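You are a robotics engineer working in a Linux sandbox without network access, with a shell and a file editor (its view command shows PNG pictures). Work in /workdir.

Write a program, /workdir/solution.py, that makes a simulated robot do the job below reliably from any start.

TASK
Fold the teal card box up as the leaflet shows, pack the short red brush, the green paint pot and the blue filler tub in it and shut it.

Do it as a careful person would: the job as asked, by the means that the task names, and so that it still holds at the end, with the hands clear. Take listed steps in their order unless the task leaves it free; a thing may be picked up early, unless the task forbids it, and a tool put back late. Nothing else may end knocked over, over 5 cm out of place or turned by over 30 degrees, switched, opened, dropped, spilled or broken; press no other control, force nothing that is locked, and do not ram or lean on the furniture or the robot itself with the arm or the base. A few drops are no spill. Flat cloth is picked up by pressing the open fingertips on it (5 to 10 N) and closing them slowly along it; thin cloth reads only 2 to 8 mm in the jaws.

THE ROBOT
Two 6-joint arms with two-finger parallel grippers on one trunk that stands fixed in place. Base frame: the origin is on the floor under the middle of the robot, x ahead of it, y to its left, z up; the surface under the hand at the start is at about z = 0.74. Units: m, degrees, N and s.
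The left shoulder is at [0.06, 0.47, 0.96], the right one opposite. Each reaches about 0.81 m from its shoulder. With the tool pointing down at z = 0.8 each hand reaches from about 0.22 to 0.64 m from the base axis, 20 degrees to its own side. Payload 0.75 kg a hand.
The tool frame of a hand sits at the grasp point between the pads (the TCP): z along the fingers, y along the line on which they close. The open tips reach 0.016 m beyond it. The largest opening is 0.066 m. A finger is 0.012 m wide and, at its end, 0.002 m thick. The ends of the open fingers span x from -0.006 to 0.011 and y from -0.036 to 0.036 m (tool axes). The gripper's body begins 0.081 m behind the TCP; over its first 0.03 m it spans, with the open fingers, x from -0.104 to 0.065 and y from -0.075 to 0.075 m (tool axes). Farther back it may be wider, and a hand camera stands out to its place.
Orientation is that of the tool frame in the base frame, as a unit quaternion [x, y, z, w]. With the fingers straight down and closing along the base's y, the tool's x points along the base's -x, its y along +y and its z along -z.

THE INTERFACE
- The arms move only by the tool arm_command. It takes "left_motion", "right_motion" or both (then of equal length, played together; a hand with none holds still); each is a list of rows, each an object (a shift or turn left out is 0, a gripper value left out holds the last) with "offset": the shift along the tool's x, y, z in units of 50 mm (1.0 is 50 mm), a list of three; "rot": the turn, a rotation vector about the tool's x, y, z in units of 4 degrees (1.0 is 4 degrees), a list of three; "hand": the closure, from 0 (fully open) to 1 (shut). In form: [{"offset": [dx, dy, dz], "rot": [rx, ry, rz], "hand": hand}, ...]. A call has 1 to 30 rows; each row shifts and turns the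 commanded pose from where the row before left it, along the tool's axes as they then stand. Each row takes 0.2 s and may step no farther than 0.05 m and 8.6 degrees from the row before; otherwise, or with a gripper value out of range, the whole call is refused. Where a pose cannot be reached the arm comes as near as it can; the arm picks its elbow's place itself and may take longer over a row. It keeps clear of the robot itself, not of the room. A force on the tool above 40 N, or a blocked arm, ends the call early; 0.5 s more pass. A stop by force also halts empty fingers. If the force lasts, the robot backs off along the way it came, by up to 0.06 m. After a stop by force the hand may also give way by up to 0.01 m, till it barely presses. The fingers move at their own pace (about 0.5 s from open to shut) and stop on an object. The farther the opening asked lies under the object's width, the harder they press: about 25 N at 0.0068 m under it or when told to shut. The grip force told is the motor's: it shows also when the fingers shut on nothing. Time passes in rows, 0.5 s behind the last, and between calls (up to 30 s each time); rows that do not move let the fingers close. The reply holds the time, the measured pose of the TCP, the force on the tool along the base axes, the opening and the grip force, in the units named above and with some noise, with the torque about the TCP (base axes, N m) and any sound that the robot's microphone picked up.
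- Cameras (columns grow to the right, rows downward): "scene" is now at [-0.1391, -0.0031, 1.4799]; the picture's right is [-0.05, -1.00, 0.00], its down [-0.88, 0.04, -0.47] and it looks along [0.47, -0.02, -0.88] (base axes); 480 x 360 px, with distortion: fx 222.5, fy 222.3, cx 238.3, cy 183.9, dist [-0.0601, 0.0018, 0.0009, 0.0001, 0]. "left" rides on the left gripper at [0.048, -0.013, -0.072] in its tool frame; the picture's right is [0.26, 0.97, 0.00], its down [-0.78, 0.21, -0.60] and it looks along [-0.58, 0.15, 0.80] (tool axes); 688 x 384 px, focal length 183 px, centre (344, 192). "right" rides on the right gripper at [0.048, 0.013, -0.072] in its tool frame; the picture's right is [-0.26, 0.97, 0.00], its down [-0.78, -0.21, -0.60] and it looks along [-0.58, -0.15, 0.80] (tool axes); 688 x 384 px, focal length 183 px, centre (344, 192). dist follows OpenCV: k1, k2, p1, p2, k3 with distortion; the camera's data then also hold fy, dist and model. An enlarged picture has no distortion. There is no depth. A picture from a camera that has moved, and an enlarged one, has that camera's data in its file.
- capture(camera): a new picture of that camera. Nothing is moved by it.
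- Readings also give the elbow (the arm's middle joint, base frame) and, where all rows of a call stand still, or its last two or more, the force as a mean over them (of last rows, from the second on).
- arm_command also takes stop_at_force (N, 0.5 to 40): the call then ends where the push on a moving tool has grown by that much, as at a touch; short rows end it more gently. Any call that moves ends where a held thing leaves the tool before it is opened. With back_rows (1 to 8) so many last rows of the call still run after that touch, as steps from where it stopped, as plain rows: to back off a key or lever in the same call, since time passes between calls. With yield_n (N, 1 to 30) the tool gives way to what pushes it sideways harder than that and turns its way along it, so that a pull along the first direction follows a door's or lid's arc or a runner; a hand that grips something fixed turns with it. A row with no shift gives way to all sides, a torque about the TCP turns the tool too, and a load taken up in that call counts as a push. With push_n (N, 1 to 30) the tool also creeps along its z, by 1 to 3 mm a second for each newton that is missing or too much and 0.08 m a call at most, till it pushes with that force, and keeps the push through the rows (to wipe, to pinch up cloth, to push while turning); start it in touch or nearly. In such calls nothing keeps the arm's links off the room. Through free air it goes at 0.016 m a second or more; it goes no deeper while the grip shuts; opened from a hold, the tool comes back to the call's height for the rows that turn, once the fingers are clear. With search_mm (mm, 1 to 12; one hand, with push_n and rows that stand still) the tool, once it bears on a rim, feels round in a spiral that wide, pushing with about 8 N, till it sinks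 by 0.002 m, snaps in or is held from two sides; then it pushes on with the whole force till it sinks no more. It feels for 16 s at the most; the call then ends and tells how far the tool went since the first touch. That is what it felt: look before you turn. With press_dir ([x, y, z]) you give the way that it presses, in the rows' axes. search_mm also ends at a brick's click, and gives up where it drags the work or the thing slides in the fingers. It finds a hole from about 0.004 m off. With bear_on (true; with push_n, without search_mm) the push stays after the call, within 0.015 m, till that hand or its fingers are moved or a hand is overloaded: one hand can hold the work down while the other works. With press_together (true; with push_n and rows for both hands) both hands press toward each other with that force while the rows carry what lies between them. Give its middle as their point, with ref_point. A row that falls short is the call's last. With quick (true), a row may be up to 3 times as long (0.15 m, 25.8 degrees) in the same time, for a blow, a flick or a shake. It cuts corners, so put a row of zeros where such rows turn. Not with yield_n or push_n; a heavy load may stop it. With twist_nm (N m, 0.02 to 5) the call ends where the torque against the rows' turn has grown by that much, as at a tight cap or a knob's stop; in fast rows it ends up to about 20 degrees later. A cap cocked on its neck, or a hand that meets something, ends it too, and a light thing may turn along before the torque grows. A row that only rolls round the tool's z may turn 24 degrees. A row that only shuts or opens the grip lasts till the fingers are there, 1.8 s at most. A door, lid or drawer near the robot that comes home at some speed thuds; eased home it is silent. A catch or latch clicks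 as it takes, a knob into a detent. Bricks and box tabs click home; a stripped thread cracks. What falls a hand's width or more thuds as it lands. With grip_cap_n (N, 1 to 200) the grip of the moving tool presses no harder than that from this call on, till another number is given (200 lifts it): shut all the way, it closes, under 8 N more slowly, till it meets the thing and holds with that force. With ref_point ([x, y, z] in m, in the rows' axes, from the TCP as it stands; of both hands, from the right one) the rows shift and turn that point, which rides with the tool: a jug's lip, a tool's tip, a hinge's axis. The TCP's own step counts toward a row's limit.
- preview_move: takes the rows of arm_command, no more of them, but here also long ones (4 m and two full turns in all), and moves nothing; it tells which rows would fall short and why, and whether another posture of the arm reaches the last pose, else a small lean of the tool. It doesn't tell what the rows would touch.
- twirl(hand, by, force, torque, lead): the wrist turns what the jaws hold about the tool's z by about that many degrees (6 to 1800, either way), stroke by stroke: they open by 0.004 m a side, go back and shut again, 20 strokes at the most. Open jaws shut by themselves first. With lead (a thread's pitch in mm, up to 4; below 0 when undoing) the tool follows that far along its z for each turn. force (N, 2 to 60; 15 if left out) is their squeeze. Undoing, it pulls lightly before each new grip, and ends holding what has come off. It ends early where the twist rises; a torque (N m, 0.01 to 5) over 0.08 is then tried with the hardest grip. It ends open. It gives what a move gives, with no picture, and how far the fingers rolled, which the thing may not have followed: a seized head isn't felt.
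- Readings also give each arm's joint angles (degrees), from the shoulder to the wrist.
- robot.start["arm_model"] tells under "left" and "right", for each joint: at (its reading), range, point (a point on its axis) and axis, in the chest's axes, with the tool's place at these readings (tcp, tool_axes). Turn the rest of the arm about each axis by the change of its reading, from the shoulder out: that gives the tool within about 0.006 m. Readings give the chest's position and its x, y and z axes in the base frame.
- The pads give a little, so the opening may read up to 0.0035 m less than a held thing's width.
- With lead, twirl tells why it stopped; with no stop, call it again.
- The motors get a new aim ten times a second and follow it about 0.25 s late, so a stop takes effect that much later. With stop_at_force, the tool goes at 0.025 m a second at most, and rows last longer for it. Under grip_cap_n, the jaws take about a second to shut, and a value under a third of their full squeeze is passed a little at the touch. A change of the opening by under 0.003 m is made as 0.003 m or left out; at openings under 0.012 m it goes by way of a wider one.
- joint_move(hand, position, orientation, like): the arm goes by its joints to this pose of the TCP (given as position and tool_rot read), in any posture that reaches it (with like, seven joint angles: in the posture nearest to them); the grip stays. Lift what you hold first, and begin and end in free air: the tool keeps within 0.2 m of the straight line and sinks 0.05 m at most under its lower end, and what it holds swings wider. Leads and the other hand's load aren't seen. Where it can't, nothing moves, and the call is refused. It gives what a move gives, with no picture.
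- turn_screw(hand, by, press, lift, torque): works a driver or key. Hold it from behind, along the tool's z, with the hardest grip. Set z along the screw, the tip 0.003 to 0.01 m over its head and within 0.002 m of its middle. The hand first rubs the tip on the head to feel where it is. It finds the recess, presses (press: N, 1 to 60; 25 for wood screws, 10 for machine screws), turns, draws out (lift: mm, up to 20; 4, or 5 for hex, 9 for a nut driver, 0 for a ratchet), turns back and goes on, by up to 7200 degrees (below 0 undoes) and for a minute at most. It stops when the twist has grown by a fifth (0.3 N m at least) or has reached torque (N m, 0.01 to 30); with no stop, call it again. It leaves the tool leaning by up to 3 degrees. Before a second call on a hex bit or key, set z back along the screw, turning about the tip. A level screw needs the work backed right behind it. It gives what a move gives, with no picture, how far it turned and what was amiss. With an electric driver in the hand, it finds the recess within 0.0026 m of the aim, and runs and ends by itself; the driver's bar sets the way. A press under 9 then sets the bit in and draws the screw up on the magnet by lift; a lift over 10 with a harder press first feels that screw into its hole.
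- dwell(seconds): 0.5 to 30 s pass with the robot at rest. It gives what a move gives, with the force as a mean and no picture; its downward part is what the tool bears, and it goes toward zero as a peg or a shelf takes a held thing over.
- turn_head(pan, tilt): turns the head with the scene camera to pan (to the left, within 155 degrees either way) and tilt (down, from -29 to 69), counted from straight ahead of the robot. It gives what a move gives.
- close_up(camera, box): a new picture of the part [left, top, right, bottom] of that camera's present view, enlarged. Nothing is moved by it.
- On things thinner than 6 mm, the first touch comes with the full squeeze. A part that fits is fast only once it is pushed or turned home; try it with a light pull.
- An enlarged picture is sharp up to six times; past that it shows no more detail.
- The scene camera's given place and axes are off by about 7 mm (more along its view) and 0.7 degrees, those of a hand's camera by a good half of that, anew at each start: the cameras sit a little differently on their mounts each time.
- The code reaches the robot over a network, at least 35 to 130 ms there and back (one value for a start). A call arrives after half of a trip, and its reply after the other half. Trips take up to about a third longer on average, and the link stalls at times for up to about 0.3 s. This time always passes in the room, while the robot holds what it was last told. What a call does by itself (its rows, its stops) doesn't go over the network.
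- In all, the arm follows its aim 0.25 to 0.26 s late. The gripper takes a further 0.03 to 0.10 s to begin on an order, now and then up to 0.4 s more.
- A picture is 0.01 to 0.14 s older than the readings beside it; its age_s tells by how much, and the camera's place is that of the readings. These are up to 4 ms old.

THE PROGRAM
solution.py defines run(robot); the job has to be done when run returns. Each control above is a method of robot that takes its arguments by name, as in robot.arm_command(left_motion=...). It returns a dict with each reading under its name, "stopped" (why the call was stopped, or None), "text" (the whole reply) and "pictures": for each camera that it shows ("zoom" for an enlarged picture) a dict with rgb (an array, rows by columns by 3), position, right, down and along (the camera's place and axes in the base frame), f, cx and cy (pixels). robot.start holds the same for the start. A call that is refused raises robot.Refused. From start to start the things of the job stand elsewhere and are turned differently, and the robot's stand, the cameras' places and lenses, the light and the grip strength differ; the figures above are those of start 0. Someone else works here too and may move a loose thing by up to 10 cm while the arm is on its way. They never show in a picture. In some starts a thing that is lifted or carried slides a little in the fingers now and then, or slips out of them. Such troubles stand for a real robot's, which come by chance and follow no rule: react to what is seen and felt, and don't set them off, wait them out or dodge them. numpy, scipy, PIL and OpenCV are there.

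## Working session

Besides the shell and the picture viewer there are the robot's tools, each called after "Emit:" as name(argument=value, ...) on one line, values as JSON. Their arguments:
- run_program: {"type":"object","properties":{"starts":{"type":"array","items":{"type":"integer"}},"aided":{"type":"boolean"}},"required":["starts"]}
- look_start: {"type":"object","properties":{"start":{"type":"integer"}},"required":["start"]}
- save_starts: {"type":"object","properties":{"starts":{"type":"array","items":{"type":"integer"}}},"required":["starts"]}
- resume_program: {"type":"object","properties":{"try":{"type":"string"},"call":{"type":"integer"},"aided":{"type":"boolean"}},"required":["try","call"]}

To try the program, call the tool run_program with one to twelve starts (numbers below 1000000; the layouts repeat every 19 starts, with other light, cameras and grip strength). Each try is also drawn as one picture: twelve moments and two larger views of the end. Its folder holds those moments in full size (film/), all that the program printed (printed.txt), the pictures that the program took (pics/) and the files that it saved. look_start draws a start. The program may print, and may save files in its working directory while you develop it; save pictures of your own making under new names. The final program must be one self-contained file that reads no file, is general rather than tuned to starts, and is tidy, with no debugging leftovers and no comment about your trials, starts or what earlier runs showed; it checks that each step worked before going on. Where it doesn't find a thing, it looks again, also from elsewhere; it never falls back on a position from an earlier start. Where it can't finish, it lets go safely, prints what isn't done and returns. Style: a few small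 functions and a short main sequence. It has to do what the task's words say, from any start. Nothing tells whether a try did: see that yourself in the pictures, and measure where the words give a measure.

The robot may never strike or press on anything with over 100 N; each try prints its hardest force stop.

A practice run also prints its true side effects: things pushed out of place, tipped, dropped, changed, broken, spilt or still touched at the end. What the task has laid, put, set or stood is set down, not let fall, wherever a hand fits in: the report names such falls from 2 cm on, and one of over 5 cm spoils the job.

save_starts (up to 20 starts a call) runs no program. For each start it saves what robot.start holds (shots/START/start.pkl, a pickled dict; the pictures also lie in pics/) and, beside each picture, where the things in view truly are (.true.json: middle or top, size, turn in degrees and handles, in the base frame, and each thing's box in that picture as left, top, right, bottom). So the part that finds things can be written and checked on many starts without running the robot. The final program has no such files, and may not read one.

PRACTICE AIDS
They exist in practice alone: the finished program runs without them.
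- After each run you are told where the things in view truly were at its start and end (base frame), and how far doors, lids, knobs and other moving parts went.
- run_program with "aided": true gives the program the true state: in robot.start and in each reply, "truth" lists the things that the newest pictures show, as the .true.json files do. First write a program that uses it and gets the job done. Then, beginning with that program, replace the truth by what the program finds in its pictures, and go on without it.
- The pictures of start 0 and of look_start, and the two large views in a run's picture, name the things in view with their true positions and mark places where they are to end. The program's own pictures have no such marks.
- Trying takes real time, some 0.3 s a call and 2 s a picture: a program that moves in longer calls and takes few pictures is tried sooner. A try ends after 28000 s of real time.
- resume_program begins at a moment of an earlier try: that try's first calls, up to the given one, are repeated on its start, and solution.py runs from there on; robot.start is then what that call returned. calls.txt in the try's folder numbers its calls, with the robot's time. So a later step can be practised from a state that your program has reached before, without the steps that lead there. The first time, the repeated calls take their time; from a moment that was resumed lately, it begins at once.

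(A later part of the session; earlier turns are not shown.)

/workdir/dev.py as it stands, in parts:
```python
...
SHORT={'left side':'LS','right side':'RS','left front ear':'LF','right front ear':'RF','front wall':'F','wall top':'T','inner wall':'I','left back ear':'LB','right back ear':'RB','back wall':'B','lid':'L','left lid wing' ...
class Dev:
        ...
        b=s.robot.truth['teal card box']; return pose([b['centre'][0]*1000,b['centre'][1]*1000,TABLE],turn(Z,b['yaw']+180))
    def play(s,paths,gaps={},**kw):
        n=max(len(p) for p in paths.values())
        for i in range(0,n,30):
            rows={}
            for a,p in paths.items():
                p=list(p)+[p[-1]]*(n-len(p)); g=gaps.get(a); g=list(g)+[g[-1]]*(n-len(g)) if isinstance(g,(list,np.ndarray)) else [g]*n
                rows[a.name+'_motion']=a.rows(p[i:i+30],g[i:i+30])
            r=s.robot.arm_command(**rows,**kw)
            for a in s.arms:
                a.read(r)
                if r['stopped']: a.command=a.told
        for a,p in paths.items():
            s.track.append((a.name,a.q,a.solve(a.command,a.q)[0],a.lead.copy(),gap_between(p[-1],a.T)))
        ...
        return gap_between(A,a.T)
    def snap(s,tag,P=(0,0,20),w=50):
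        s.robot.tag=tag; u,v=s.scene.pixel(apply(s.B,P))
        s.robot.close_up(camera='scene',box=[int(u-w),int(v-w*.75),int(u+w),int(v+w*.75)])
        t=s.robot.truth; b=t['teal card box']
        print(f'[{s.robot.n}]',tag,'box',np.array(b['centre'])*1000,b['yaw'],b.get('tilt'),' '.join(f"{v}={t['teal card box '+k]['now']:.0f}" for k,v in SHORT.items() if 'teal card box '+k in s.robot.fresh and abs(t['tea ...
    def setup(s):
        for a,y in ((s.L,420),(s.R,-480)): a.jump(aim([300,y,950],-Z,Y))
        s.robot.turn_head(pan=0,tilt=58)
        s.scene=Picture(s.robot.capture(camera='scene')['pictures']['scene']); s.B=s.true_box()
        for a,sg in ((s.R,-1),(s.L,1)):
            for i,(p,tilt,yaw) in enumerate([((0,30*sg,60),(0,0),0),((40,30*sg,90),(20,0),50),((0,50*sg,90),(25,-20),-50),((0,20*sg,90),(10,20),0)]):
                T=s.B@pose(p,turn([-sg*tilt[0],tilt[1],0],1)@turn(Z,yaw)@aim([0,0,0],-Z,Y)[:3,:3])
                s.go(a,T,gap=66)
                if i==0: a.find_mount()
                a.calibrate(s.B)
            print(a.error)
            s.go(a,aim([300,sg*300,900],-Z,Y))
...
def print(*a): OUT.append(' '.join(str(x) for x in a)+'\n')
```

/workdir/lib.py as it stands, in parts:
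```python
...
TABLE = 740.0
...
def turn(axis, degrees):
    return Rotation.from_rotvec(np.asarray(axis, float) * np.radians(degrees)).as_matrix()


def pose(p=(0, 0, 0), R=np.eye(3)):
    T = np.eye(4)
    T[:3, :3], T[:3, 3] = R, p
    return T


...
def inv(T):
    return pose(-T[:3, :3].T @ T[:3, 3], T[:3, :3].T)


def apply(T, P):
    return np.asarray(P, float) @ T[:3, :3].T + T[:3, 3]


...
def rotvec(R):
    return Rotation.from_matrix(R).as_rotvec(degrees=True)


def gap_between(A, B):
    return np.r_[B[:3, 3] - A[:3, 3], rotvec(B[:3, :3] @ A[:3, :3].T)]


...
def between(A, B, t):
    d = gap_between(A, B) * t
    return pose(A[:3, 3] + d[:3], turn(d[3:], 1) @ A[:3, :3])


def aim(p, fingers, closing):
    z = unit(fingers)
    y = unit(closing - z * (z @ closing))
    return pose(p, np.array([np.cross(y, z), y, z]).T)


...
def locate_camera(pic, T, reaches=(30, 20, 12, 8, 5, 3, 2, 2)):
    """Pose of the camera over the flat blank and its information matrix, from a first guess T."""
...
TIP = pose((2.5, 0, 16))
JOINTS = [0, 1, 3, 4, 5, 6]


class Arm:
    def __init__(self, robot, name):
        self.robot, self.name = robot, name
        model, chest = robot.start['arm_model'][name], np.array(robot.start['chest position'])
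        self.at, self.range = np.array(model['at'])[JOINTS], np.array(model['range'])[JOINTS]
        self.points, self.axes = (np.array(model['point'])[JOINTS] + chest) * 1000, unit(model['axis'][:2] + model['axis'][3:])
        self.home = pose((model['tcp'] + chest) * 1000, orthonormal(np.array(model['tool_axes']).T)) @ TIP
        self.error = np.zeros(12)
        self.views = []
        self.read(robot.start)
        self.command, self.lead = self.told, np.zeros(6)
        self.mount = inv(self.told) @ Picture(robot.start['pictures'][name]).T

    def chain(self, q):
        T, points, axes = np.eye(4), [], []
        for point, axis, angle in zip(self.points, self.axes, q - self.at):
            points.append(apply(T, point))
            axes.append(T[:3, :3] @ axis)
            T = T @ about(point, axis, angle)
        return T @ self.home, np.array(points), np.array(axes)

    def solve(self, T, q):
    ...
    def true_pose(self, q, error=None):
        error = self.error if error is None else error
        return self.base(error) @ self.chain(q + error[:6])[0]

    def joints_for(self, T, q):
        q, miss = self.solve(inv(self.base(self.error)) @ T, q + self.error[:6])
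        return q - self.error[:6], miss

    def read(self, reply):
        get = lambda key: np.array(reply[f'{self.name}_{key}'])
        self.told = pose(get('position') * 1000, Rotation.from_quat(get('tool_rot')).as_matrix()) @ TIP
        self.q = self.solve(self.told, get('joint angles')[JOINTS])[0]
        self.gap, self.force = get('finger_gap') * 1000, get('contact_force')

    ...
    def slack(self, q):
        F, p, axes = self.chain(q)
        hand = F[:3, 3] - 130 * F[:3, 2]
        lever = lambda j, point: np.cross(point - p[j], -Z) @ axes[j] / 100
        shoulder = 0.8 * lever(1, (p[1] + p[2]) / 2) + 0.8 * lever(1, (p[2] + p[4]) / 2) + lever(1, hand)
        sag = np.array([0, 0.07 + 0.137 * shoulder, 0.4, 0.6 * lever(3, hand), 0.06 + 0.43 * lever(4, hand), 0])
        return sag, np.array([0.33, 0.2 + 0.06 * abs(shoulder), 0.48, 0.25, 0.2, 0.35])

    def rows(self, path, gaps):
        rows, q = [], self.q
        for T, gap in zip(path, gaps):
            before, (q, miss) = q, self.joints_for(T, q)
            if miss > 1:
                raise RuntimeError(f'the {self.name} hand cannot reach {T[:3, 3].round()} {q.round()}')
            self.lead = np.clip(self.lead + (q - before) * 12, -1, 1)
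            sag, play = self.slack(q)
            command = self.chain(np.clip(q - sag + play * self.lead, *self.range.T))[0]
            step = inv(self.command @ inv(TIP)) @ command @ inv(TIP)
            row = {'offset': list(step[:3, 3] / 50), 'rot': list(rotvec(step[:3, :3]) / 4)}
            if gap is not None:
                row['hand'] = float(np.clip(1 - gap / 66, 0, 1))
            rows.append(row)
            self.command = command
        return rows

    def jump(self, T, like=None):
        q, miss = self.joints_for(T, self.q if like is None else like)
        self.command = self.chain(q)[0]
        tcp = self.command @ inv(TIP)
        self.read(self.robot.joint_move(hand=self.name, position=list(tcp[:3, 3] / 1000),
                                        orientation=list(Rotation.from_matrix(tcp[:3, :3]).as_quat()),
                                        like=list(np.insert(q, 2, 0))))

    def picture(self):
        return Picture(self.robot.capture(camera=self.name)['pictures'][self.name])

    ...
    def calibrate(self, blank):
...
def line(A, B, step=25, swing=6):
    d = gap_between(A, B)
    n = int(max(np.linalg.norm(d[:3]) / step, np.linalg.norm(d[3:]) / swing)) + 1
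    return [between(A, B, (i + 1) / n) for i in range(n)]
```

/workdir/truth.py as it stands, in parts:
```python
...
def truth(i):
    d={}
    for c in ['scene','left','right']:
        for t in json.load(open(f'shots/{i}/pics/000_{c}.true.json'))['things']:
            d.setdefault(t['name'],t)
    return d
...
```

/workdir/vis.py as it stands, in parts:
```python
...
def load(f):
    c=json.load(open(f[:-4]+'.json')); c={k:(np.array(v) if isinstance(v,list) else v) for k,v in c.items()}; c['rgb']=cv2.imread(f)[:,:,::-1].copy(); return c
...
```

```bash
cd /workdir && python3 - <<'E'
s=open('lib.py').read()
a=s.index("    def rows(self, path, gaps):"); b=s.index("    def jump(")
s=s[:a]+'''    def commands(self, steps):
        """Poses to ask for, so that the soft joints come to the steps' poses and exert their forces."""
        out, q = [], self.q
        for step in steps:
            before, (q, miss) = self.aimed, self.joints_for(step.T, q)
            if miss > 1:
                raise RuntimeError(f'the {self.name} hand cannot reach {step.T[:3, 3].round()} {q.round()}')
            self.lead, self.aimed = np.clip(self.lead + (q - before) * 12, -1, 1), q
            sag, play = self.slack(q)
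            F, points, axes = self.chain(q)
            torque = np.cross(axes, apply(F, step.at) - points) @ step.force / 1000
            out.append(self.chain(np.clip(q - sag + play * self.lead + torque / STIFFNESS, *self.range.T))[0])
        return out

    def rows_to(self, command, gap, parts):
        rows, start = [], self.command
        for i in range(parts):
            target = between(start, command, (i + 1) / parts)
            step = inv(self.command @ inv(TIP)) @ target @ inv(TIP)
            rows.append({'offset': list(step[:3, 3] / 50), 'rot': list(rotvec(step[:3, :3]) / 4)})
            if gap is not None:
                rows[-1]['hand'] = float(np.clip(1 - gap / 66, 0, 1))
            self.command = target
        return rows

'''+s[b:]
s=s.replace("JOINTS = [0, 1, 3, 4, 5, 6]\n",'''JOINTS = [0, 1, 3, 4, 5, 6]
STIFFNESS = np.array([1.35, 4.7, 3.5, 0.55, 2.1, 0.4])


class Step:
    """A pose of the fingertips, the opening, and the force exerted at a point of the hand."""

    def __init__(self, T, gap=None, force=(0, 0, 0), at=(0, 0, 0)):
        self.T, self.gap, self.force, self.at = T, gap, np.array(force, float), np.array(at, float)
''')
s=s.replace("self.command, self.lead = self.told, np.zeros(6)","self.command, self.lead, self.aimed = self.told, np.zeros(6), self.q")
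s=s.replace("        self.command = self.chain(q)[0]\n        tcp","        self.command, self.aimed = self.chain(q)[0], q\n        tcp")
open('lib.py','w').write(s)
d=open('dev.py').read()
a=d.index("    def play("); b=d.index("    def snap(")
d=d[:a]+'''    def play(s,paths,**kw):
        n=max(len(p) for p in paths.values())
        paths={a:[x if isinstance(x,Step) else Step(x) for x in list(p)+[p[-1]]*(n-len(p))] for a,p in paths.items()}
        cmds={a:a.commands(p) for a,p in paths.items()}; rows={a:[] for a in paths}
        for i in range(n):
            ds=[gap_between(a.command@inv(TIP),cmds[a][i]@inv(TIP)) for a in paths]
            parts=int(max(max(np.linalg.norm(x[:3])/45,np.linalg.norm(x[3:])/8) for x in ds))+1
            for a in paths: rows[a]+=a.rows_to(cmds[a][i],paths[a][i].gap,parts)
        for i in range(0,len(rows[a]),30):
            r=s.robot.arm_command(**{a.name+'_motion':rows[a][i:i+30] for a in paths},**kw)
            for b in s.arms:
                b.read(r)
                if r['stopped'] and b in paths: b.command=b.told; b.aimed=b.q
            if r['stopped']: break
        for a,p in paths.items():
            s.track.append((a.name,a.q,a.solve(a.command,a.q)[0],a.lead.copy(),gap_between(p[-1].T,a.T)))
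        return gap_between(p[-1].T,a.T)
    def go(s,a,*Ts,gap=None,step=25,swing=6,force=(0,0,0),at=(0,0,0),**kw):
        A=a.true_pose(a.aimed); path=[]
        for T in Ts: path+=line(A,T,step,swing); A=T
        return s.play({a:[Step(T,gap,force,at) for T in path]},**kw)
'''+d[b:]
open('dev.py','w').write(d)
E
cat > exp/e8.py <<'E'
def experiment(d):
    d.setup(); L,R,B=d.L,d.R,d.B
    V=-30; P=(100,V,20); D=17
    def tool(u,z,tilt,gap):
        c=np.array([np.cos(np.radians(tilt)),0,np.sin(np.radians(tilt))])
        return B@aim(np.array([u,V,z])+c*gap/2,[c[2],0,-c[0]],-c)
    def st(tilt,gap,F=10,dg=0): return Step(tool(86.5-D,2.8,tilt,gap),gap+dg,[0,0,-F],[0,gap/2,0])
    def rep(tag,e): print(tag,e,R.force,round(R.gap,1)); d.snap(tag,P,35)
    print(d.go(R,tool(86.5-D,60,-3,66),gap=66)); R.calibrate(B)
    print(d.go(R,tool(86.5-D,12,-3,66),step=10))
    print(d.go(R,tool(86.5-D,3,-3,66),step=3))
    rep('down',d.play({R:[st(-3,66,F) for F in (3,6,9,12,12)]})); R.picture()
    def geo(th):
        e=np.array([D+45.2*np.cos(np.radians(th))+1.4*np.sin(np.radians(th)),45.2*np.sin(np.radians(th))-1.4-1.4*np.cos(np.radians(th))])
        return np.degrees(np.arctan2(e[1],e[0])),np.linalg.norm(e)
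    rep('pinch',d.play({R:[st(-3,62,12,-3)]*4})); R.picture()
    last=0
    for th in (10,20,35,50,60):
        rep(f'lift{th}',d.play({R:[st(*geo(t),12,-3) for t in np.linspace(last,th,6)[1:]]})); last=th; R.picture()
    tilt,g=geo(60)
    for g2 in (48,42):
        rep(f'g{g2}',d.play({R:[st(tilt,x,12) for x in np.linspace(g,g2,5)]})); g=g2
    for g2 in (42,35,28,20,12):
        rep(f'g{g2}',d.play({R:[st(tilt,x,12) for x in np.linspace(g,g2,12)]}))
        rep(f'open',d.play({R:[st(tilt,x,12) for x in np.linspace(g2,64,12)]})); g=64
    d.robot.dwell(seconds=30); d.snap('wait',P,35)
E
./mk e8
```

```text
(no output)
```

Emit:
run_program(starts=[0], aided=true)

```text
start 0: the program ran to its end; ended at 124 s after 75 calls; force stops 0; side effects: kit box is still touched; picture: runs/011_start0/film.png
truly, at the start (base frame, m): teal card box middle [0.324, -0.05, 0.741], turned -160.0 degrees; short red brush middle [0.38, 0.311, 0.748], turned -38.0 degrees; teal card box inside top [0.325, -0.051, 0.743], turned -160.0 degrees; green paint pot middle [0.413, 0.16, 0.757], turned 0.0 degrees; blue filler tub middle [0.491, 0.271, 0.754], turned 42.0 degrees; teal card box left front ear middle [0.388, 0.093, 0.742], turned to -0.0 degrees (shut 90.0, open 0.0); teal card box inner wall middle [0.269, 0.101, 0.742], turned to -0.0 degrees (shut 90.0, open 0.0); teal card box wall top middle [0.278, 0.077, 0.742], turned to -0.0 degrees (shut 90.0, open 0.0); teal card box right side middle [0.222, -0.087, 0.741], turned to 0.0 degrees (shut 90.0, open 0.0); leaflet middle [0.644, 0.089, 0.873], turned -90.0 degrees; teal card box front wall middle [0.287, 0.053, 0.742], turned to 0.0 degrees (shut 90.0, open 0.0); teal card box back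 wall middle [0.362, -0.152, 0.741], turned to 0.0 degrees (shut 90.0, open 0.0); teal card box right front ear middle [0.183, 0.018, 0.742], turned to 0.0 degrees (shut 90.0, open 0.0); teal card box right back ear middle [0.259, -0.189, 0.741], turned to 0.0 degrees (shut 90.0, open 0.0); teal card box left side middle [0.427, -0.012, 0.741], turned to 0.0 degrees (shut 90.0, open 0.0); teal card box left back ear middle [0.464, -0.114, 0.742], turned to 0.0 degrees (shut 90.0, open 0.0)
truly, at the end (base frame, m): teal card box middle [0.327, -0.051, 0.741], turned -161.0 degrees; short red brush middle [0.38, 0.311, 0.748], turned -38.0 degrees; teal card box inside top [0.328, -0.053, 0.743], turned -161.0 degrees; green paint pot middle [0.413, 0.16, 0.757], turned 0.0 degrees; blue filler tub middle [0.491, 0.271, 0.754], turned 42.0 degrees; teal card box left side middle [0.431, -0.016, 0.742], turned to 0.3 degrees (shut 90.0, open 0.0); teal card box left back ear middle [0.465, -0.119, 0.742], turned to 0.1 degrees (shut 90.0, open 0.0); teal card box back wall middle [0.362, -0.155, 0.742], turned to 0.1 degrees (shut 90.0, open 0.0); teal card box left front ear middle [0.394, 0.089, 0.742], turned to 0.6 degrees (shut 90.0, open 0.0); teal card box front wall middle [0.292, 0.052, 0.742], turned to 0.6 degrees (shut 90.0, open 0.0); teal card box wall top middle [0.284, 0.077, 0.742], turned to -0.0 degrees (shut 90.0, open 0.0); teal card box left lid wing middle [0.491, -0.224, 0.742], turned to 0.0 degrees (shut 90.0, open 0.0); teal card box right side middle [0.224, -0.087, 0.742], turned to 0.1 degrees (shut 90.0, open 0.0); teal card box lid middle [0.396, -0.253, 0.742], turned to -0.1 degrees (shut 90.0, open 0.0); teal card box inner wall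 middle [0.275, 0.101, 0.742], turned to -0.0 degrees (shut 90.0, open 0.0); teal card box right back ear middle [0.259, -0.189, 0.742], turned to 0.0 degrees (shut 90.0, open 0.0)
truly, parts that move: teal card box left front ear turns from 90 (shut) to 0 (open) degrees: -0 at the start, -0 to 0.6 on the way, 0.6 at the end; teal card box inner wall turns from 90 (shut) to 0 (open) degrees: -0 at the start, -0 to -0 on the way, -0 at the end; teal card box wall top turns from 90 (shut) to 0 (open) degrees: -0 at the start, -0 to -0 on the way, -0 at the end; teal card box right side turns from 90 (shut) to 0 (open) degrees: 0 at the start, 0 to 0.1 on the way, 0.1 at the end; teal card box front wall turns from 90 (shut) to 0 (open) degrees: 0 at the start, 0 to 0.6 on the way, 0.6 at the end; teal card box back wall turns from 90 (shut) to 0 (open) degrees: 0 at the start, 0 to 0.1 on the way, 0.1 at the end; teal card box right front ear turns from 90 (shut) to 0 (open) degrees: 0 at the start, 0 to 0 on the way, 0 at the end; teal card box right back ear turns from 90 (shut) to 0 (open) degrees: 0 at the start, 0 to 0 on the way, 0 at the end
```

```bash
cd /workdir && ./o
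```

```text
right mount [-5.6 -0.3  2.2] [-0.3 -1.   0.7  0.9 -0.7 -0.9  0.4  1.2]
right view 135 [ 2.2 -6.7 -0.4 -2.3 -0.3  1.5] [ 0.1  0.1  0.  -0.   0.  -0. ]
right view 192 [-1.   0.2  0.3  0.1 -0.  -0.3] [-0.7  0.1  0.2  0.1 -0.1 -0.1]
right view 245 [ 1.3  2.2 -0.   0.   0.5  0.1] [ 1.1  0.8  0.2 -0.1  0.3 -0. ]
right view 241 [ 0.5  0.1  1.1 -0.1  0.4  0.4] [ 0.2 -0.   0.4 -0.1  0.2  0.2]
[-0.  -0.1  0.  -1.6  1.9 -0.6  2.5  2.2 -1.  -0.1 -0.   0. ]
left mount [ 3.5 -2.2 -8.2] [ 0.5 -0.5 -0.3 -0.1  0.3  0.2 -0.6  0.4]
left view 169 [ 0.8  3.2  4.3 -0.2  3.2  5.4] [ 0.5  0.  -0.1  0.   0.2  0.1]
left view 225 [-0.6 -0.1  0.4 -0.1 -0.1 -0.1] [-0.2 -0.   0.1 -0.  -0.   0. ]
left view 287 [-0.3  2.3 -0.6 -0.4  0.   0.4] [-0.4  0.5  0.2 -0.1 -0.1  0.2]
left view 245 [ 0.6  0.7  0.   0.   0.1 -0.2] [ 0.6  0.4  0.1 -0.   0.1 -0.1]
[-0.6 -0.5  0.2  3.1  1.1  3.7  5.9  3.6  0.3  0.1 -0.   0. ]
[-0.5 -0.6 -0.1 -0.1 -0.   0.1]
right view 171 [ 0.1  0.5  0.1  0.  -0.4 -0.1] [ 0.1  0.1  0.1 -0.  -0.3 -0.1]
[-0.9  0.7 -1.1  0.1 -0.2  0.4]
[-0.7  0.8  1.5  0.2 -0.2  0.4]
down [-0.3  0.9  1.2  0.1 -0.5  0.6] [-5.4 -4.8 17.2] 65.2
[30] down box [324. -50. 741.] -160.0 0 
pinch [ 1.5  1.4  1.5  0.4 -0.8  0.6] [8.9 9.4 5.2] 60.7
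[33] pinch box [326. -49. 741.] -160.0 0 
lift10 [-0.1 -0.2  1.2 -0.1 -0.   0.2] [7.6 8.3 7.1] 59.0
[36] lift10 box [325. -49. 741.] -160.0 0 
lift20 [ 0.  -0.1  1.1 -0.   0.1 -0.1] [7.1 6.2 7.1] 58.9
[39] lift20 box [325. -49. 741.] -160.0 0 
lift35 [-0.1 -0.1  1.4  0.3 -0.2 -0. ] [2.8 2.7 7.1] 56.5
[42] lift35 box [325. -49. 741.] -160.0 0 
lift50 [-0.5 -0.4  1.1  0.6  0.2 -0.1] [4.7 7.6 6.3] 52.4
[45] lift50 box [326. -49. 741.] -160.0 0 
lift60 [-0.2  0.   1.7  0.6  0.4 -0.5] [5.5 6.1 5.9] 52.2
[48] lift60 box [325. -49. 741.] -160.0 0 
g48 [ 0.4  0.1  2.2  0.5  0.  -0.2] [ 3.1  3.5 12.7] 46.6
[51] g48 box [325. -50. 741.] -160.0 0 
g42 [ 0.7  0.2  2.2  0.3 -0.1 -0.2] [ 2.4  1.9 16.3] 41.4
[53] g42 box [326. -50. 741.] -161.0 0 
g42 [ 0.5  0.1  2.1  0.2 -0.1 -0. ] [ 2.7  2.1 15.5] 41.0
[55] g42 box [326. -50. 741.] -161.0 0 
open [ 0.6 -0.6  2.4  0.4  0.4 -0.6] [-2.2 -2.1  8. ] 63.2
[57] open box [325. -50. 741.] -160.0 0 
g35 [ 1.3  0.   1.2 -0.  -0.2 -0.2] [ 2.7 -0.7 12.1] 31.7
[59] g35 box [327. -50. 741.] -161.0 0 
open [ 1.6 -0.9  2.6  0.4  0.3 -0.4] [-1.5 -3.9  6.9] 63.4
[61] open box [326. -50. 741.] -161.0 0 
g28 [ 3.2 -0.6  1.4  0.1 -0.4 -0.2] [ 3.6  2.8 15.7] 25.4
[63] g28 box [329. -50. 741.] -161.0 0 
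open [ 2.5 -2.   2.4  0.4  0.  -0.5] [-0.7 -2.9  6.3] 62.6
[65] open box [327. -50. 741.] -161.0 0 
g20 [ 4.6 -1.5  1.7  0.1 -0.4 -0.7] [ 5.5  5.  14.2] 17.6
[67] g20 box [329. -51. 741.] -161.0 0 
open [ 2.8 -3.1  2.3  0.4  0.3 -0.9] [-1.2 -4.8  7.1] 62.6
[69] open box [326. -52. 741.] -161.0 0 F=1
g12 [ 5.6 -2.5  1.4  0.1 -0.3 -0.8] [ 5.2  4.8 13.7] 9.2
[71] g12 box [329. -51. 741.] -161.0 0 
open [ 4.5 -3.3  2.6  0.5 -0.2 -0.8] [-2.3 -4.5  7.8] 62.8
[73] open box [327. -52. 741.] -161.0 0 LF=1 F=1
[75] wait box [327. -51. 741.] -161.0 0 LF=1 F=1
```

```bash
cd /workdir && ls runs/011_start0 | head -40 | tr '\n' ' '; python3 - <<'E'
import cv2,glob,numpy as np
fs=sorted(glob.glob('runs/011_start0/p03*right*.jpg'))[:3]
ims=[cv2.resize(cv2.imread(f)[130:250,220:470],None,fx=4,fy=4,interpolation=cv2.INTER_CUBIC) for f in fs]
cv2.imwrite('pics/m.png',np.vstack(ims))
E
```

```text
calls.txt film film.png log.pkl out.txt p004_scene_.jpg p006_zoom_.jpg p007_right_.jpg p009_right_.jpg p011_right_.jpg p013_right_.jpg p016_zoom_.jpg p017_left_.jpg p019_left_.jpg p021_left_.jpg p023_left_.jpg p026_right_.jpg p030_zoom_down.jpg p031_right_down.jpg p033_zoom_pinch.jpg p034_right_pinch.jpg p036_zoom_lift10.jpg p037_right_lift10.jpg p039_zoom_lift20.jpg p040_right_lift20.jpg p042_zoom_lift35.jpg p043_right_lift35.jpg p045_zoom_lift50.jpg p046_right_lift50.jpg p048_zoom_lift60.jpg p049_right_lift60.jpg p051_zoom_g48.jpg p053_zoom_g42.jpg p055_zoom_g42.jpg p057_zoom_open.jpg p059_zoom_g35.jpg p061_zoom_open.jpg p063_zoom_g28.jpg p065_zoom_open.jpg p067_zoom_g20.jpg 
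```

View /workdir/pics/m.png

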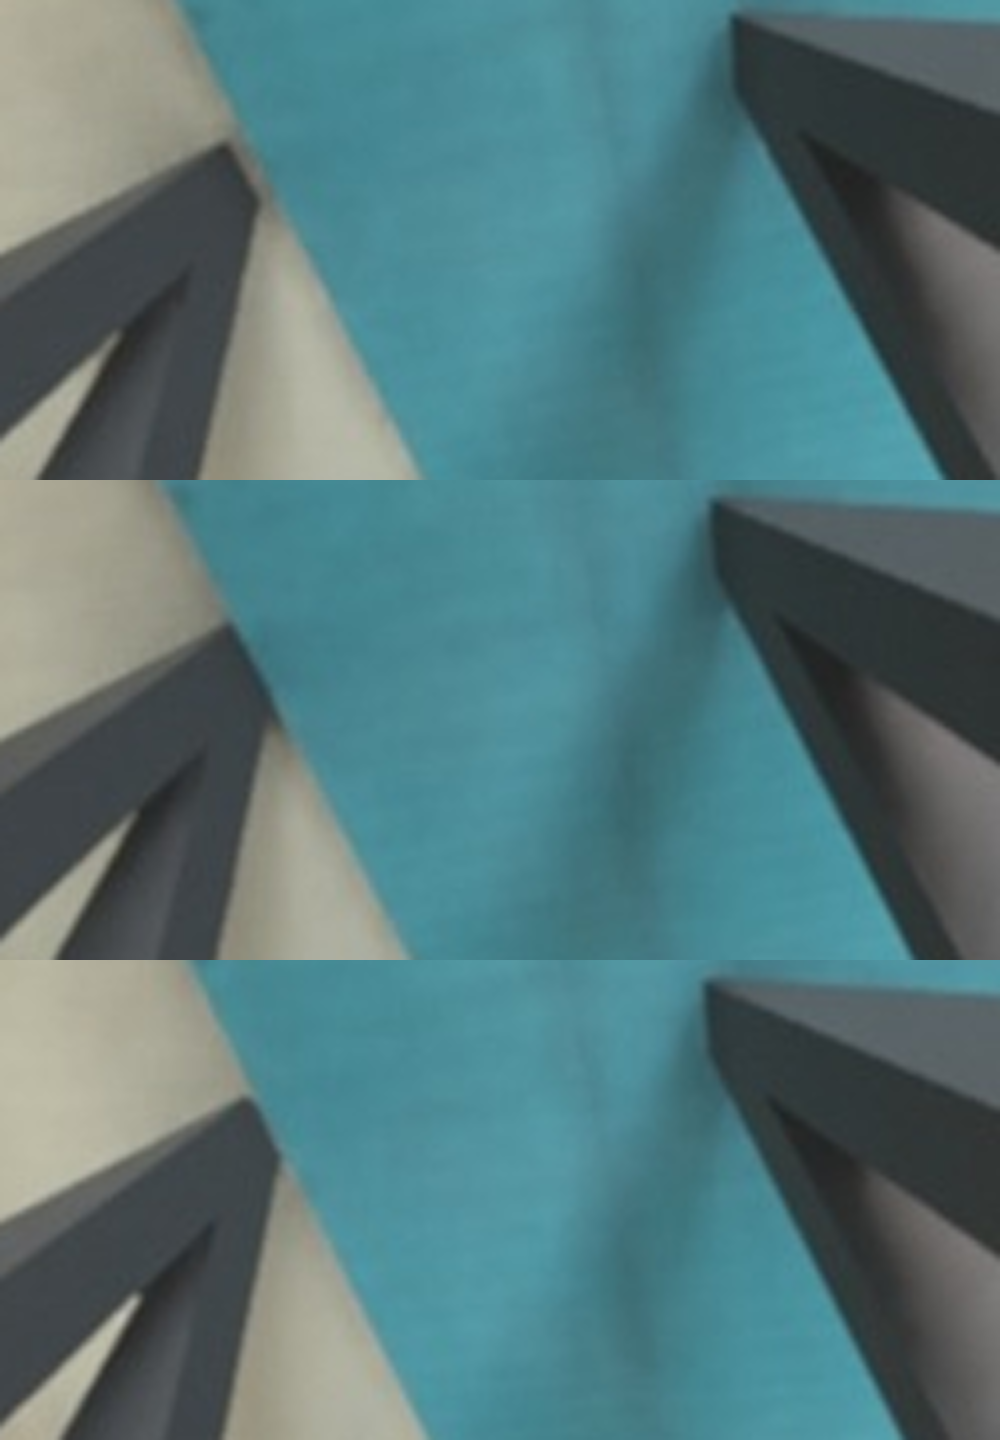

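```bash
cd /workdir && python3 - <<'E'
import pickle
st,log=pickle.load(open('runs/011_start0/log.pkl','rb'))
for n,f,k,r in log[26:38]:
    t={x['name']:x for x in r.get('truth',[])}
    print(n,f,len(t),t.get('teal card box left side'),t.get('teal card box',{}).get('centre'),r.get('right_grip_force'))
print(log[31][3]['text'])
E
cat runs/011_start0/calls.txt | sed -n 28,34p | cut -c1-300
```

```text
27 arm_command 16 {'name': 'teal card box left side', 'centre': [0.427, -0.012, 0.741], 'moves': 'turns', 'axis': [0.34, -0.94, 0.0], 'pivot': [0.405, -0.02, 0.741], 'now': 0.0, 'shut_open': [90.0, 0.0]} [0.324, -0.05, 0.741] 0.0
28 arm_command 16 {'name': 'teal card box left side', 'centre': [0.427, -0.012, 0.741], 'moves': 'turns', 'axis': [0.34, -0.94, 0.0], 'pivot': [0.405, -0.02, 0.741], 'now': 0.0, 'shut_open': [90.0, 0.0]} [0.324, -0.05, 0.741] 0.2
29 arm_command 16 {'name': 'teal card box left side', 'centre': [0.427, -0.012, 0.742], 'moves': 'turns', 'axis': [0.34, -0.94, 0.0], 'pivot': [0.405, -0.02, 0.742], 'now': 0.0, 'shut_open': [90.0, 0.0]} [0.324, -0.05, 0.741] 0.2
30 close_up 16 {'name': 'teal card box left side', 'centre': [0.427, -0.012, 0.742], 'moves': 'turns', 'axis': [0.34, -0.94, 0.0], 'pivot': [0.405, -0.02, 0.741], 'now': 0.0, 'shut_open': [90.0, 0.0]} [0.324, -0.05, 0.741] None
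31 capture 16 {'name': 'teal card box left side', 'centre': [0.427, -0.012, 0.742], 'moves': 'turns', 'axis': [0.34, -0.94, 0.0], 'pivot': [0.405, -0.02, 0.741], 'now': 0.0, 'shut_open': [90.0, 0.0]} [0.324, -0.05, 0.741] None
32 arm_command 16 {'name': 'teal card box left side', 'centre': [0.429, -0.012, 0.742], 'moves': 'turns', 'axis': [0.34, -0.94, 0.0], 'pivot': [0.407, -0.019, 0.741], 'now': 0.5, 'shut_open': [90.0, 0.0]} [0.326, -0.049, 0.741] 3.0
33 close_up 16 {'name': 'teal card box left side', 'centre': [0.429, -0.012, 0.742], 'moves': 'turns', 'axis': [0.34, -0.94, 0.0], 'pivot': [0.407, -0.019, 0.741], 'now': 0.5, 'shut_open': [90.0, 0.0]} [0.326, -0.049, 0.741] None
34 capture 16 {'name': 'teal card box left side', 'centre': [0.429, -0.012, 0.742], 'moves': 'turns', 'axis': [0.34, -0.94, 0.0], 'pivot': [0.407, -0.019, 0.741], 'now': 0.5, 'shut_open': [90.0, 0.0]} [0.326, -0.049, 0.741] None
35 arm_command 16 {'name': 'teal card box left side', 'centre': [0.428, -0.013, 0.742], 'moves': 'turns', 'axis': [0.33, -0.94, 0.0], 'pivot': [0.407, -0.02, 0.741], 'now': 0.3, 'shut_open': [90.0, 0.0]} [0.325, -0.049, 0.741] 0.0
36 close_up 16 {'name': 'teal card box left side', 'centre': [0.428, -0.013, 0.742], 'moves': 'turns', 'axis': [0.33, -0.94, 0.0], 'pivot': [0.407, -0.02, 0.741], 'now': 0.3, 'shut_open': [90.0, 0.0]} [0.325, -0.049, 0.741] None
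37 capture 16 {'name': 'teal card box left side', 'centre': [0.428, -0.013, 0.742], 'moves': 'turns', 'axis': [0.33, -0.94, 0.0], 'pivot': [0.407, -0.02, 0.741], 'now': 0.3, 'shut_open': [90.0, 0.0]} [0.325, -0.049, 0.741] None
38 arm_command 16 {'name': 'teal card box left side', 'centre': [0.428, -0.013, 0.742], 'moves': 'turns', 'axis': [0.33, -0.94, 0.0], 'pivot': [0.407, -0.02, 0.741], 'now': 0.3, 'shut_open': [90.0, 0.0]} [0.325, -0.049, 0.741] 0.1
time_s: 49.6
left_position: [0.3022, 0.3015, 0.914]
left_tool_rot: [0.053, 0.998, 0.017, 0.02]
left_contact_force: [3.4, -3.4, -0.2]
left_mean force: [3.73, -3.54, -0.28]
left_moment: [0.02, 0.1, 0.17]
left_finger_gap: 0.0661
left_grip_force: 0.1
left_joint angles: [36.7, -5.1, 0.0, 125.2, -3.3, 59.1, 32.3]
left_elbow: [0.086, 0.45, 1.2638]
right_position: [0.4278, -0.0338, 0.7589]
right_tool_rot: [0.817, -0.577, -0.023, -0.002]
right_contact_force: [8.9, 9.4, 5.2]
right_mean force: [8.81, 9.8, 5.77]
right_moment: [-0.01, 0.14, -0.01]
right_finger_gap: 0.0607
right_grip_force: 3.0
right_joint angles: [48.9, 59.5, 0.0, 50.5, 2.8, 70.1, -61.6]
right_elbow: [0.2501, -0.252, 1.0609]
right joints allow a turn about the tool's z of: [230.0, -110.0]
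chest position: [-0.0002, 0.0002, 0.96]
chest axes: [[1.0, 0.0, 0.0001], [0.0, 1.0, -0.0001], [-0.0001, 0.0001, 1.0]]
head pan, tilt: [-0.1, 58.1]
28 46.5 s arm_command
29 48.1 s arm_command
30 48.1 s close_up
31 48.2 s capture
32 49.6 s arm_command
33 49.6 s close_up
34 49.7 s capture
```

```bash
cd /workdir && python3 - <<'E'
d=open('dev.py').read()
d=d.replace("    def setup(s):",'''    def ang(s,*ks): return [s.robot.truth['teal card box '+{b:a for a,b in SHORT.items()}[k]]['now'] for k in ks]
    def relocate(s,a):
        fit=locate_camera(a.picture(),inv(s.B)@a.T@a.mount)
        if fit is None: print('no relocate'); return
        B=a.T@a.mount@inv(fit[0]); p=apply(B,apply(inv(s.B),a.T[:3,3])*[1,1,0]); R=turn(Z,np.degrees(np.arctan2(B[1,0],B[0,0])))
        o=p-R@(apply(inv(s.B),a.T[:3,3])*[1,1,0]); o[2]=TABLE; N=pose(o,R); print('relocate',gap_between(s.B,N),gap_between(N,B)[3:]); s.B=N
    def setup(s):''')
open('dev.py','w').write(d)
E
cat > exp/e9.py <<'E'
def cs(a): return np.cos(np.radians(a)),np.sin(np.radians(a))
def experiment(d):
    d.setup(); L,R=d.L,d.R
    V=-30; P=(100,V,20); D=17
    def tool(u,z,tilt,gap):
        c=np.array([cs(tilt)[0],0,cs(tilt)[1]])
        return d.B@aim(np.array([u,V,z])+c*gap/2,[c[2],0,-c[0]],-c)
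    def st(tilt,gap,F=10,dg=0): return Step(tool(86.5-D,2.8,tilt,gap),gap+dg,[0,0,-F],[0,gap/2,0])
    for t0,sq,F in ((-3,3,12),(-5,3,12),(-4,7,18)):
        d.go(R,tool(86.5-D,60,t0,66),gap=66); d.relocate(R)
        d.go(R,tool(86.5-D,12,t0,66),step=10); d.go(R,tool(86.5-D,3,t0,66),step=3)
        print('down',d.play({R:[st(t0,66,F*k) for k in (.3,.6,1,1)]}))
        print('pinch',d.play({R:[st(t0,62,F,-sq)]*4}),R.gap,d.robot.log[-1][3]['right_grip_force'])
        for t in np.arange(t0+1,10,1):
            e=d.play({R:[st(t,62,F,-sq)]}); print(t,d.ang('LS'),round(R.gap,1),d.robot.log[-1][3]['right_grip_force'],e)
            if t>1 and d.ang('LS')[0]<1: break
        d.play({R:[st(t,66,F)]*2}); d.go(R,tool(86.5-D,30,t0,66))
    d.go(R,tool(86.5-D,60,t0,66),gap=66); d.relocate(R)
    # ramp under the far front ear
    hold=lambda z:d.B@aim([108,-30,z],[0,.55,-1],Y)
    d.go(R,hold(30),gap=0); d.go(R,hold(3),step=5); d.play({R:[Step(hold(2.8),0,[0,0,-F]) for F in (5,10,15,15)]})
    H=d.B@pose([105,83.3,0],turn(Z,90)); Lp=60.7; P=(105,83,20)
    def ramp(x,z,t,S=0,F=0):
        c=np.array([cs(t)[0],0,-cs(t)[1]]); T=H@aim(np.array([x,0,z])-c*33,[c[2],0,-c[0]],c)
        return Step(T,66,H[:3,:3]@[-S,0,-F],[0,33,0])
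    for t,S in ((30,3),(45,3),(20,6)):
        d.go(L,ramp(Lp+8,30,t).T,gap=66); d.go(L,ramp(Lp+8,3,t).T,step=5)
        print('down',d.play({L:[ramp(Lp+8,1,t,0,F) for F in (1,3,3)]}))
        print('touch',d.play({L:[ramp(x,1,t,2,3) for x in np.linspace(Lp+8,Lp,6)]+[ramp(Lp,1,t,S+2,3)]*2}),d.ang('LF','LS')); d.snap('touch',P,35); L.picture()
        for z in (1,2,3,4,6,8,12,16):
            e=d.play({L:[ramp(np.sqrt(Lp**2-z*z),z,t,S,0)]}); print(z,d.ang('LF','LS'),e)
            if z>5 and d.ang('LF')[0]<1: break
        if d.ang('LF')[0]>3: break
    else: return
    d.snap('lifted',P,35); L.picture()
    pol=lambda r,a,t=30:ramp(r*cs(a)[0]+1.4*cs(a)[1],1.4+r*cs(a)[1]-1.4*cs(a)[0],t)
    d.play({L:[pol(r,15,t) for r in np.linspace(Lp,40,6)]})
    for top in (30,60,90,110,130,150):
        e=d.play({L:[pol(40,a) for a in np.arange(15,top+1,5)]}); a=d.ang('LF','LS'); d.snap(f'top{top}',P,35)
        d.play({L:[pol(40,a) for a in np.arange(top,14,-5)]}); print(top,a,e,'rest',d.ang('LF','LS'))
    for i in range(3): d.robot.dwell(seconds=20); print(d.ang('LF','LS'))
E
./mk e9
```

```text
(no output)
```

Emit:
run_program(starts=[0], aided=true)

```text
start 0: the program ran to its end; ended at 133 s after 118 calls; force stops 1, the hardest at 41 N; side effects: none; picture: runs/012_start0/film.png
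truly, at the start (base frame, m): teal card box middle [0.324, -0.05, 0.741], turned -160.0 degrees; short red brush middle [0.38, 0.311, 0.748], turned -38.0 degrees; teal card box inside top [0.325, -0.051, 0.743], turned -160.0 degrees; green paint pot middle [0.413, 0.16, 0.757], turned 0.0 degrees; blue filler tub middle [0.491, 0.271, 0.754], turned 42.0 degrees; teal card box left front ear middle [0.388, 0.093, 0.742], turned to -0.0 degrees (shut 90.0, open 0.0); teal card box inner wall middle [0.269, 0.101, 0.742], turned to -0.0 degrees (shut 90.0, open 0.0); teal card box wall top middle [0.278, 0.077, 0.742], turned to -0.0 degrees (shut 90.0, open 0.0); teal card box right side middle [0.222, -0.087, 0.741], turned to 0.0 degrees (shut 90.0, open 0.0); leaflet middle [0.644, 0.089, 0.873], turned -90.0 degrees; teal card box front wall middle [0.287, 0.053, 0.742], turned to 0.0 degrees (shut 90.0, open 0.0); teal card box back wall middle [0.362, -0.152, 0.741], turned to 0.0 degrees (shut 90.0, open 0.0); teal card box right front ear middle [0.183, 0.018, 0.742], turned to 0.0 degrees (shut 90.0, open 0.0); teal card box right back ear middle [0.259, -0.189, 0.741], turned to 0.0 degrees (shut 90.0, open 0.0); teal card box left side middle [0.427, -0.012, 0.741], turned to 0.0 degrees (shut 90.0, open 0.0); teal card box left back ear middle [0.464, -0.114, 0.742], turned to 0.0 degrees (shut 90.0, open 0.0)
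truly, at the end (base frame, m): teal card box middle [0.316, -0.054, 0.741], turned -161.0 degrees; short red brush middle [0.38, 0.311, 0.748], turned -38.0 degrees; teal card box inside top [0.316, -0.056, 0.743], turned -161.0 degrees; green paint pot middle [0.413, 0.16, 0.757], turned 0.0 degrees; blue filler tub middle [0.491, 0.271, 0.754], turned 42.0 degrees; teal card box left side middle [0.419, -0.018, 0.741], turned to -0.0 degrees (shut 90.0, open 0.0); teal card box left front ear middle [0.381, 0.087, 0.742], turned to 0.3 degrees (shut 90.0, open 0.0); teal card box left back ear middle [0.455, -0.121, 0.742], turned to 0.2 degrees (shut 90.0, open 0.0); teal card box front wall middle [0.279, 0.049, 0.742], turned to 0.2 degrees (shut 90.0, open 0.0); teal card box wall top middle [0.271, 0.073, 0.742], turned to -0.0 degrees (shut 90.0, open 0.0); teal card box inner wall middle [0.262, 0.097, 0.742], turned to -0.0 degrees (shut 90.0, open 0.0); teal card box back wall middle [0.352, -0.158, 0.742], turned to 0.0 degrees (shut 90.0, open 0.0); teal card box left lid wing middle [0.482, -0.225, 0.742], turned to 0.0 degrees (shut 90.0, open 0.0); teal card box lid middle [0.387, -0.256, 0.742], turned to -0.0 degrees (shut 90.0, open 0.0); teal card box right side middle [0.213, -0.091, 0.742], turned to 0.0 degrees (shut 90.0, open 0.0); teal card box right back ear middle [0.249, -0.193, 0.742], turned to 0.0 degrees (shut 90.0, open 0.0)
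truly, parts that move: teal card box left front ear turns from 90 (shut) to 0 (open) degrees: -0 at the start, -0 to 5.3 on the way, 0.3 at the end; teal card box inner wall turns from 90 (shut) to 0 (open) degrees: -0 at the start, -0 to -0 on the way, -0 at the end; teal card box wall top turns from 90 (shut) to 0 (open) degrees: -0 at the start, -0 to -0 on the way, -0 at the end; teal card box right side turns from 90 (shut) to 0 (open) degrees: 0 at the start, 0 to 0 on the way, 0 at the end; teal card box front wall turns from 90 (shut) to 0 (open) degrees: 0 at the start, 0 to 0.2 on the way, 0.2 at the end; teal card box back wall turns from 90 (shut) to 0 (open) degrees: 0 at the start, 0 to 0.1 on the way, 0 at the end; teal card box right front ear turns from 90 (shut) to 0 (open) degrees: 0 at the start, 0 to 0.1 on the way, 0.1 at the end; teal card box right back ear turns from 90 (shut) to 0 (open) degrees: 0 at the start, 0 to 0 on the way, 0 at the end
```

```bash
cd /workdir && ./o | tail -n +13
```

```text
relocate [-0.7 -0.9  0.   0.   0.   0. ] [-0.1  0.4 -0. ]
down [-0.1 -0.4  1.7 -0.3 -0.3  0.7]
pinch [ 2.3  0.4  1.8 -0.  -0.7  0.7] 61.400000000000006 6.0
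-2 [1.9] 61.4 6.3 [ 1.8  0.3  1.7  0.2 -0.7  0.6]
-1 [3.2] 61.4 5.8 [ 1.6  0.2  1.7 -0.1 -0.7  0.5]
0 [4.1] 61.4 6.1 [ 1.5  0.1  1.6 -0.2 -0.3  0.5]
1 [5.6] 61.4 5.7 [ 1.5 -0.   1.5  0.2 -0.3  0.4]
2 [6.9] 61.2 5.8 [ 1.3 -0.2  1.4 -0.1 -0.3  0.3]
3 [8.4] 61.0 5.4 [ 1.5 -0.   1.6  0.1 -0.3  0.4]
4 [9.6] 61.0 5.6 [ 1.5 -0.1  1.6 -0.1 -0.3  0.4]
5 [11.1] 60.8 5.0 [ 1.3 -0.1  1.5  0.1 -0.3  0.3]
6 [11.5] 60.8 5.2 [ 1.4 -0.1  1.3 -0.2  0.1  0.3]
7 [0.1] 58.9 0.1 [ 0.6 -0.6  1.4 -0.2 -0.   0.1]
relocate [-0.4 -0.3  0.   0.   0.  -0.4] [-0.   0.4 -0. ]
down [ 0.4  1.1  3.8  0.3 -0.1 -0. ]
pinch [ 4.1  2.2  3.5  0.3 -1.   0.2] 59.2 0.6
-4 [0.1] 59.9 2.0 [ 3.7  2.   2.2  0.4 -1.1  0.6]
-3 [0.1] 58.5 0.1 [ 2.7  1.2  1.8  0.3 -0.6  0.3]
-2 [0.1] 58.5 0.1 [ 2.6  0.7  2.1  0.3 -0.7  0.1]
-1 [0.1] 58.7 0.0 [ 2.7  0.5  1.8  0.2 -0.5 -0.1]
0 [0.1] 58.7 0.0 [ 2.3  0.5  1.6  0.1 -0.4  0. ]
1 [0.1] 58.7 0.2 [ 2.4  0.4  1.7  0.  -0.5 -0. ]
2 [0.1] 58.5 0.0 [ 2.3  0.4  1.7  0.1 -0.6  0.1]
relocate [-3.  -2.1  0.   0.   0.   0. ] [-0.1  0.3 -0. ]
down [ 0.3 -0.8  2.5 -0.3 -0.6  0.8]
pinch [ 4.6  0.4  2.   0.3 -1.   0.8] 54.699999999999996 0.4
-3 [0.9] 54.7 0.2 [ 3.8 -0.5  1.8  0.1 -0.8  0.2]
-2 [1.6] 54.7 0.0 [ 3.7 -0.7  1.6 -0.  -0.6  0.1]
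-1 [2.7] 54.7 0.0 [ 3.4 -1.   1.8 -0.  -0.6  0.1]
0 [3.3] 54.7 0.1 [ 3.3 -1.3  1.6  0.1 -0.6  0.1]
1 [3.1] 54.7 0.0 [ 3.3 -1.3  1.4  0.  -0.5  0.1]
2 [1.3] 54.0 0.1 [ 2.8 -1.4  1.3  0.1 -0.4 -0. ]
3 [1.3] 54.0 0.1 [ 2.8 -1.4  1.3  0.  -0.5  0.1]
4 [1.3] 53.8 0.0 [ 2.6 -1.7  1.1  0.2 -0.3 -0. ]
5 [1.3] 54.0 0.1 [ 2.6 -1.6  1.1  0.1 -0.4  0.1]
6 [1.3] 53.8 0.1 [ 2.8 -1.7  1.1 -0.3 -0.4 -0.1]
7 [1.3] 53.8 0.1 [ 2.7 -1.6  0.9  0.2 -0.2  0. ]
8 [1.3] 53.8 0.1 [ 2.4 -1.7  0.9  0.3 -0.2 -0.1]
9 [1.3] 53.6 0.1 [ 2.5 -1.7  0.8  0.1 -0.3 -0. ]
relocate [-4.7 -3.2  0.   0.   0.  -0.3] [ 0.   0.2 -0. ]
down [ 0.4 -1.3  2.  -0.3 -0.4 -0.3]
touch [ 0.2  2.1  2.5 -0.2  0.4  0.3] [0.4, -0.0]
[88] touch box [316. -54. 741.] -161.0 0 
1 [0.4, -0.0] [ 0.6  1.2  2.1 -0.1  0.3  0.3]
2 [0.5, -0.0] [ 0.6 -0.4  1.6 -0.2 -0.1 -0.3]
3 [0.7, -0.0] [ 0.7 -0.3  0.7  0.  -0.1  0.2]
4 [1.0, -0.0] [ 0.7 -0.2 -0.   0.  -0.2  0.2]
6 [2.7, -0.0] [ 0.5  0.1 -0.1  0.  -0.2  0.1]
8 [5.3, -0.0] [ 0.4  0.   0.3  0.1 -0.2  0.1]
12 [0.3, -0.0] [ 0.2 -0.5  1.2 -0.  -0.2  0.1]
down [ 2.2  0.3  2.8 -0.2 -0.5 -0. ]
STOPPED 100 stopped in row 8 (left hand): the force on the tool passed its limit at 41 N (the readings are from after the stop); the commanded pose is now the measured one
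TEXT 100 stopped in row 8 (left hand): the force on the tool passed its limit at 41 N (the readings are from after the stop); the commanded pose is now the measured one
touch [0.9 6.5 3.3 0.1 0.4 0.5] [0.3, -0.0]
[101] touch box [316. -55. 741.] -161.0 0 
1 [0.3, -0.0] [ 3.  -7.  11.1 -1.3 -1.2 -0.2]
2 [0.3, -0.0] [ 3.4 -8.  11.8 -1.4 -1.1 -0.1]
3 [0.3, -0.0] [ 3.3 -8.  11.8 -1.4 -1.2 -0.2]
4 [0.3, -0.0] [ 3.4 -8.1 11.  -1.4 -1.2 -0.2]
6 [0.3, -0.0] [ 4.  -8.7 12.3 -1.6 -1.5 -0.2]
down [ 2.  -1.7  5.3 -0.6 -0.8 -0.5]
touch [ -0.4 -13.6  11.1  -1.6  -1.   -0.4] [0.3, -0.0]
[112] touch box [316. -54. 741.] -161.0 0 
1 [0.3, -0.0] [  0.  -14.3  11.7  -1.7  -1.2  -0.5]
2 [0.3, -0.0] [  0.9 -13.9  11.1  -1.6  -1.3  -0.6]
3 [0.3, -0.0] [  2.5 -15.9  15.   -2.1  -1.7  -0.4]
4 [0.3, -0.0] [  2.5 -16.4  15.6  -2.2  -1.8  -0.3]
6 [0.3, -0.0] [  2.3 -16.   15.1  -2.1  -1.7  -0.6]
```

```bash
cd /workdir && ./v last 2 1.0 touch && ls runs/012_start0/film
```

```text
runs/012_start0 6
00_0s.png
01_12s.png
02_25s.png
03_39s.png
04_50s.png
05_61s.png
06_72s.png
07_82s.png
08_95s.png
09_107s.png
10_120s.png
11_133s.png
```

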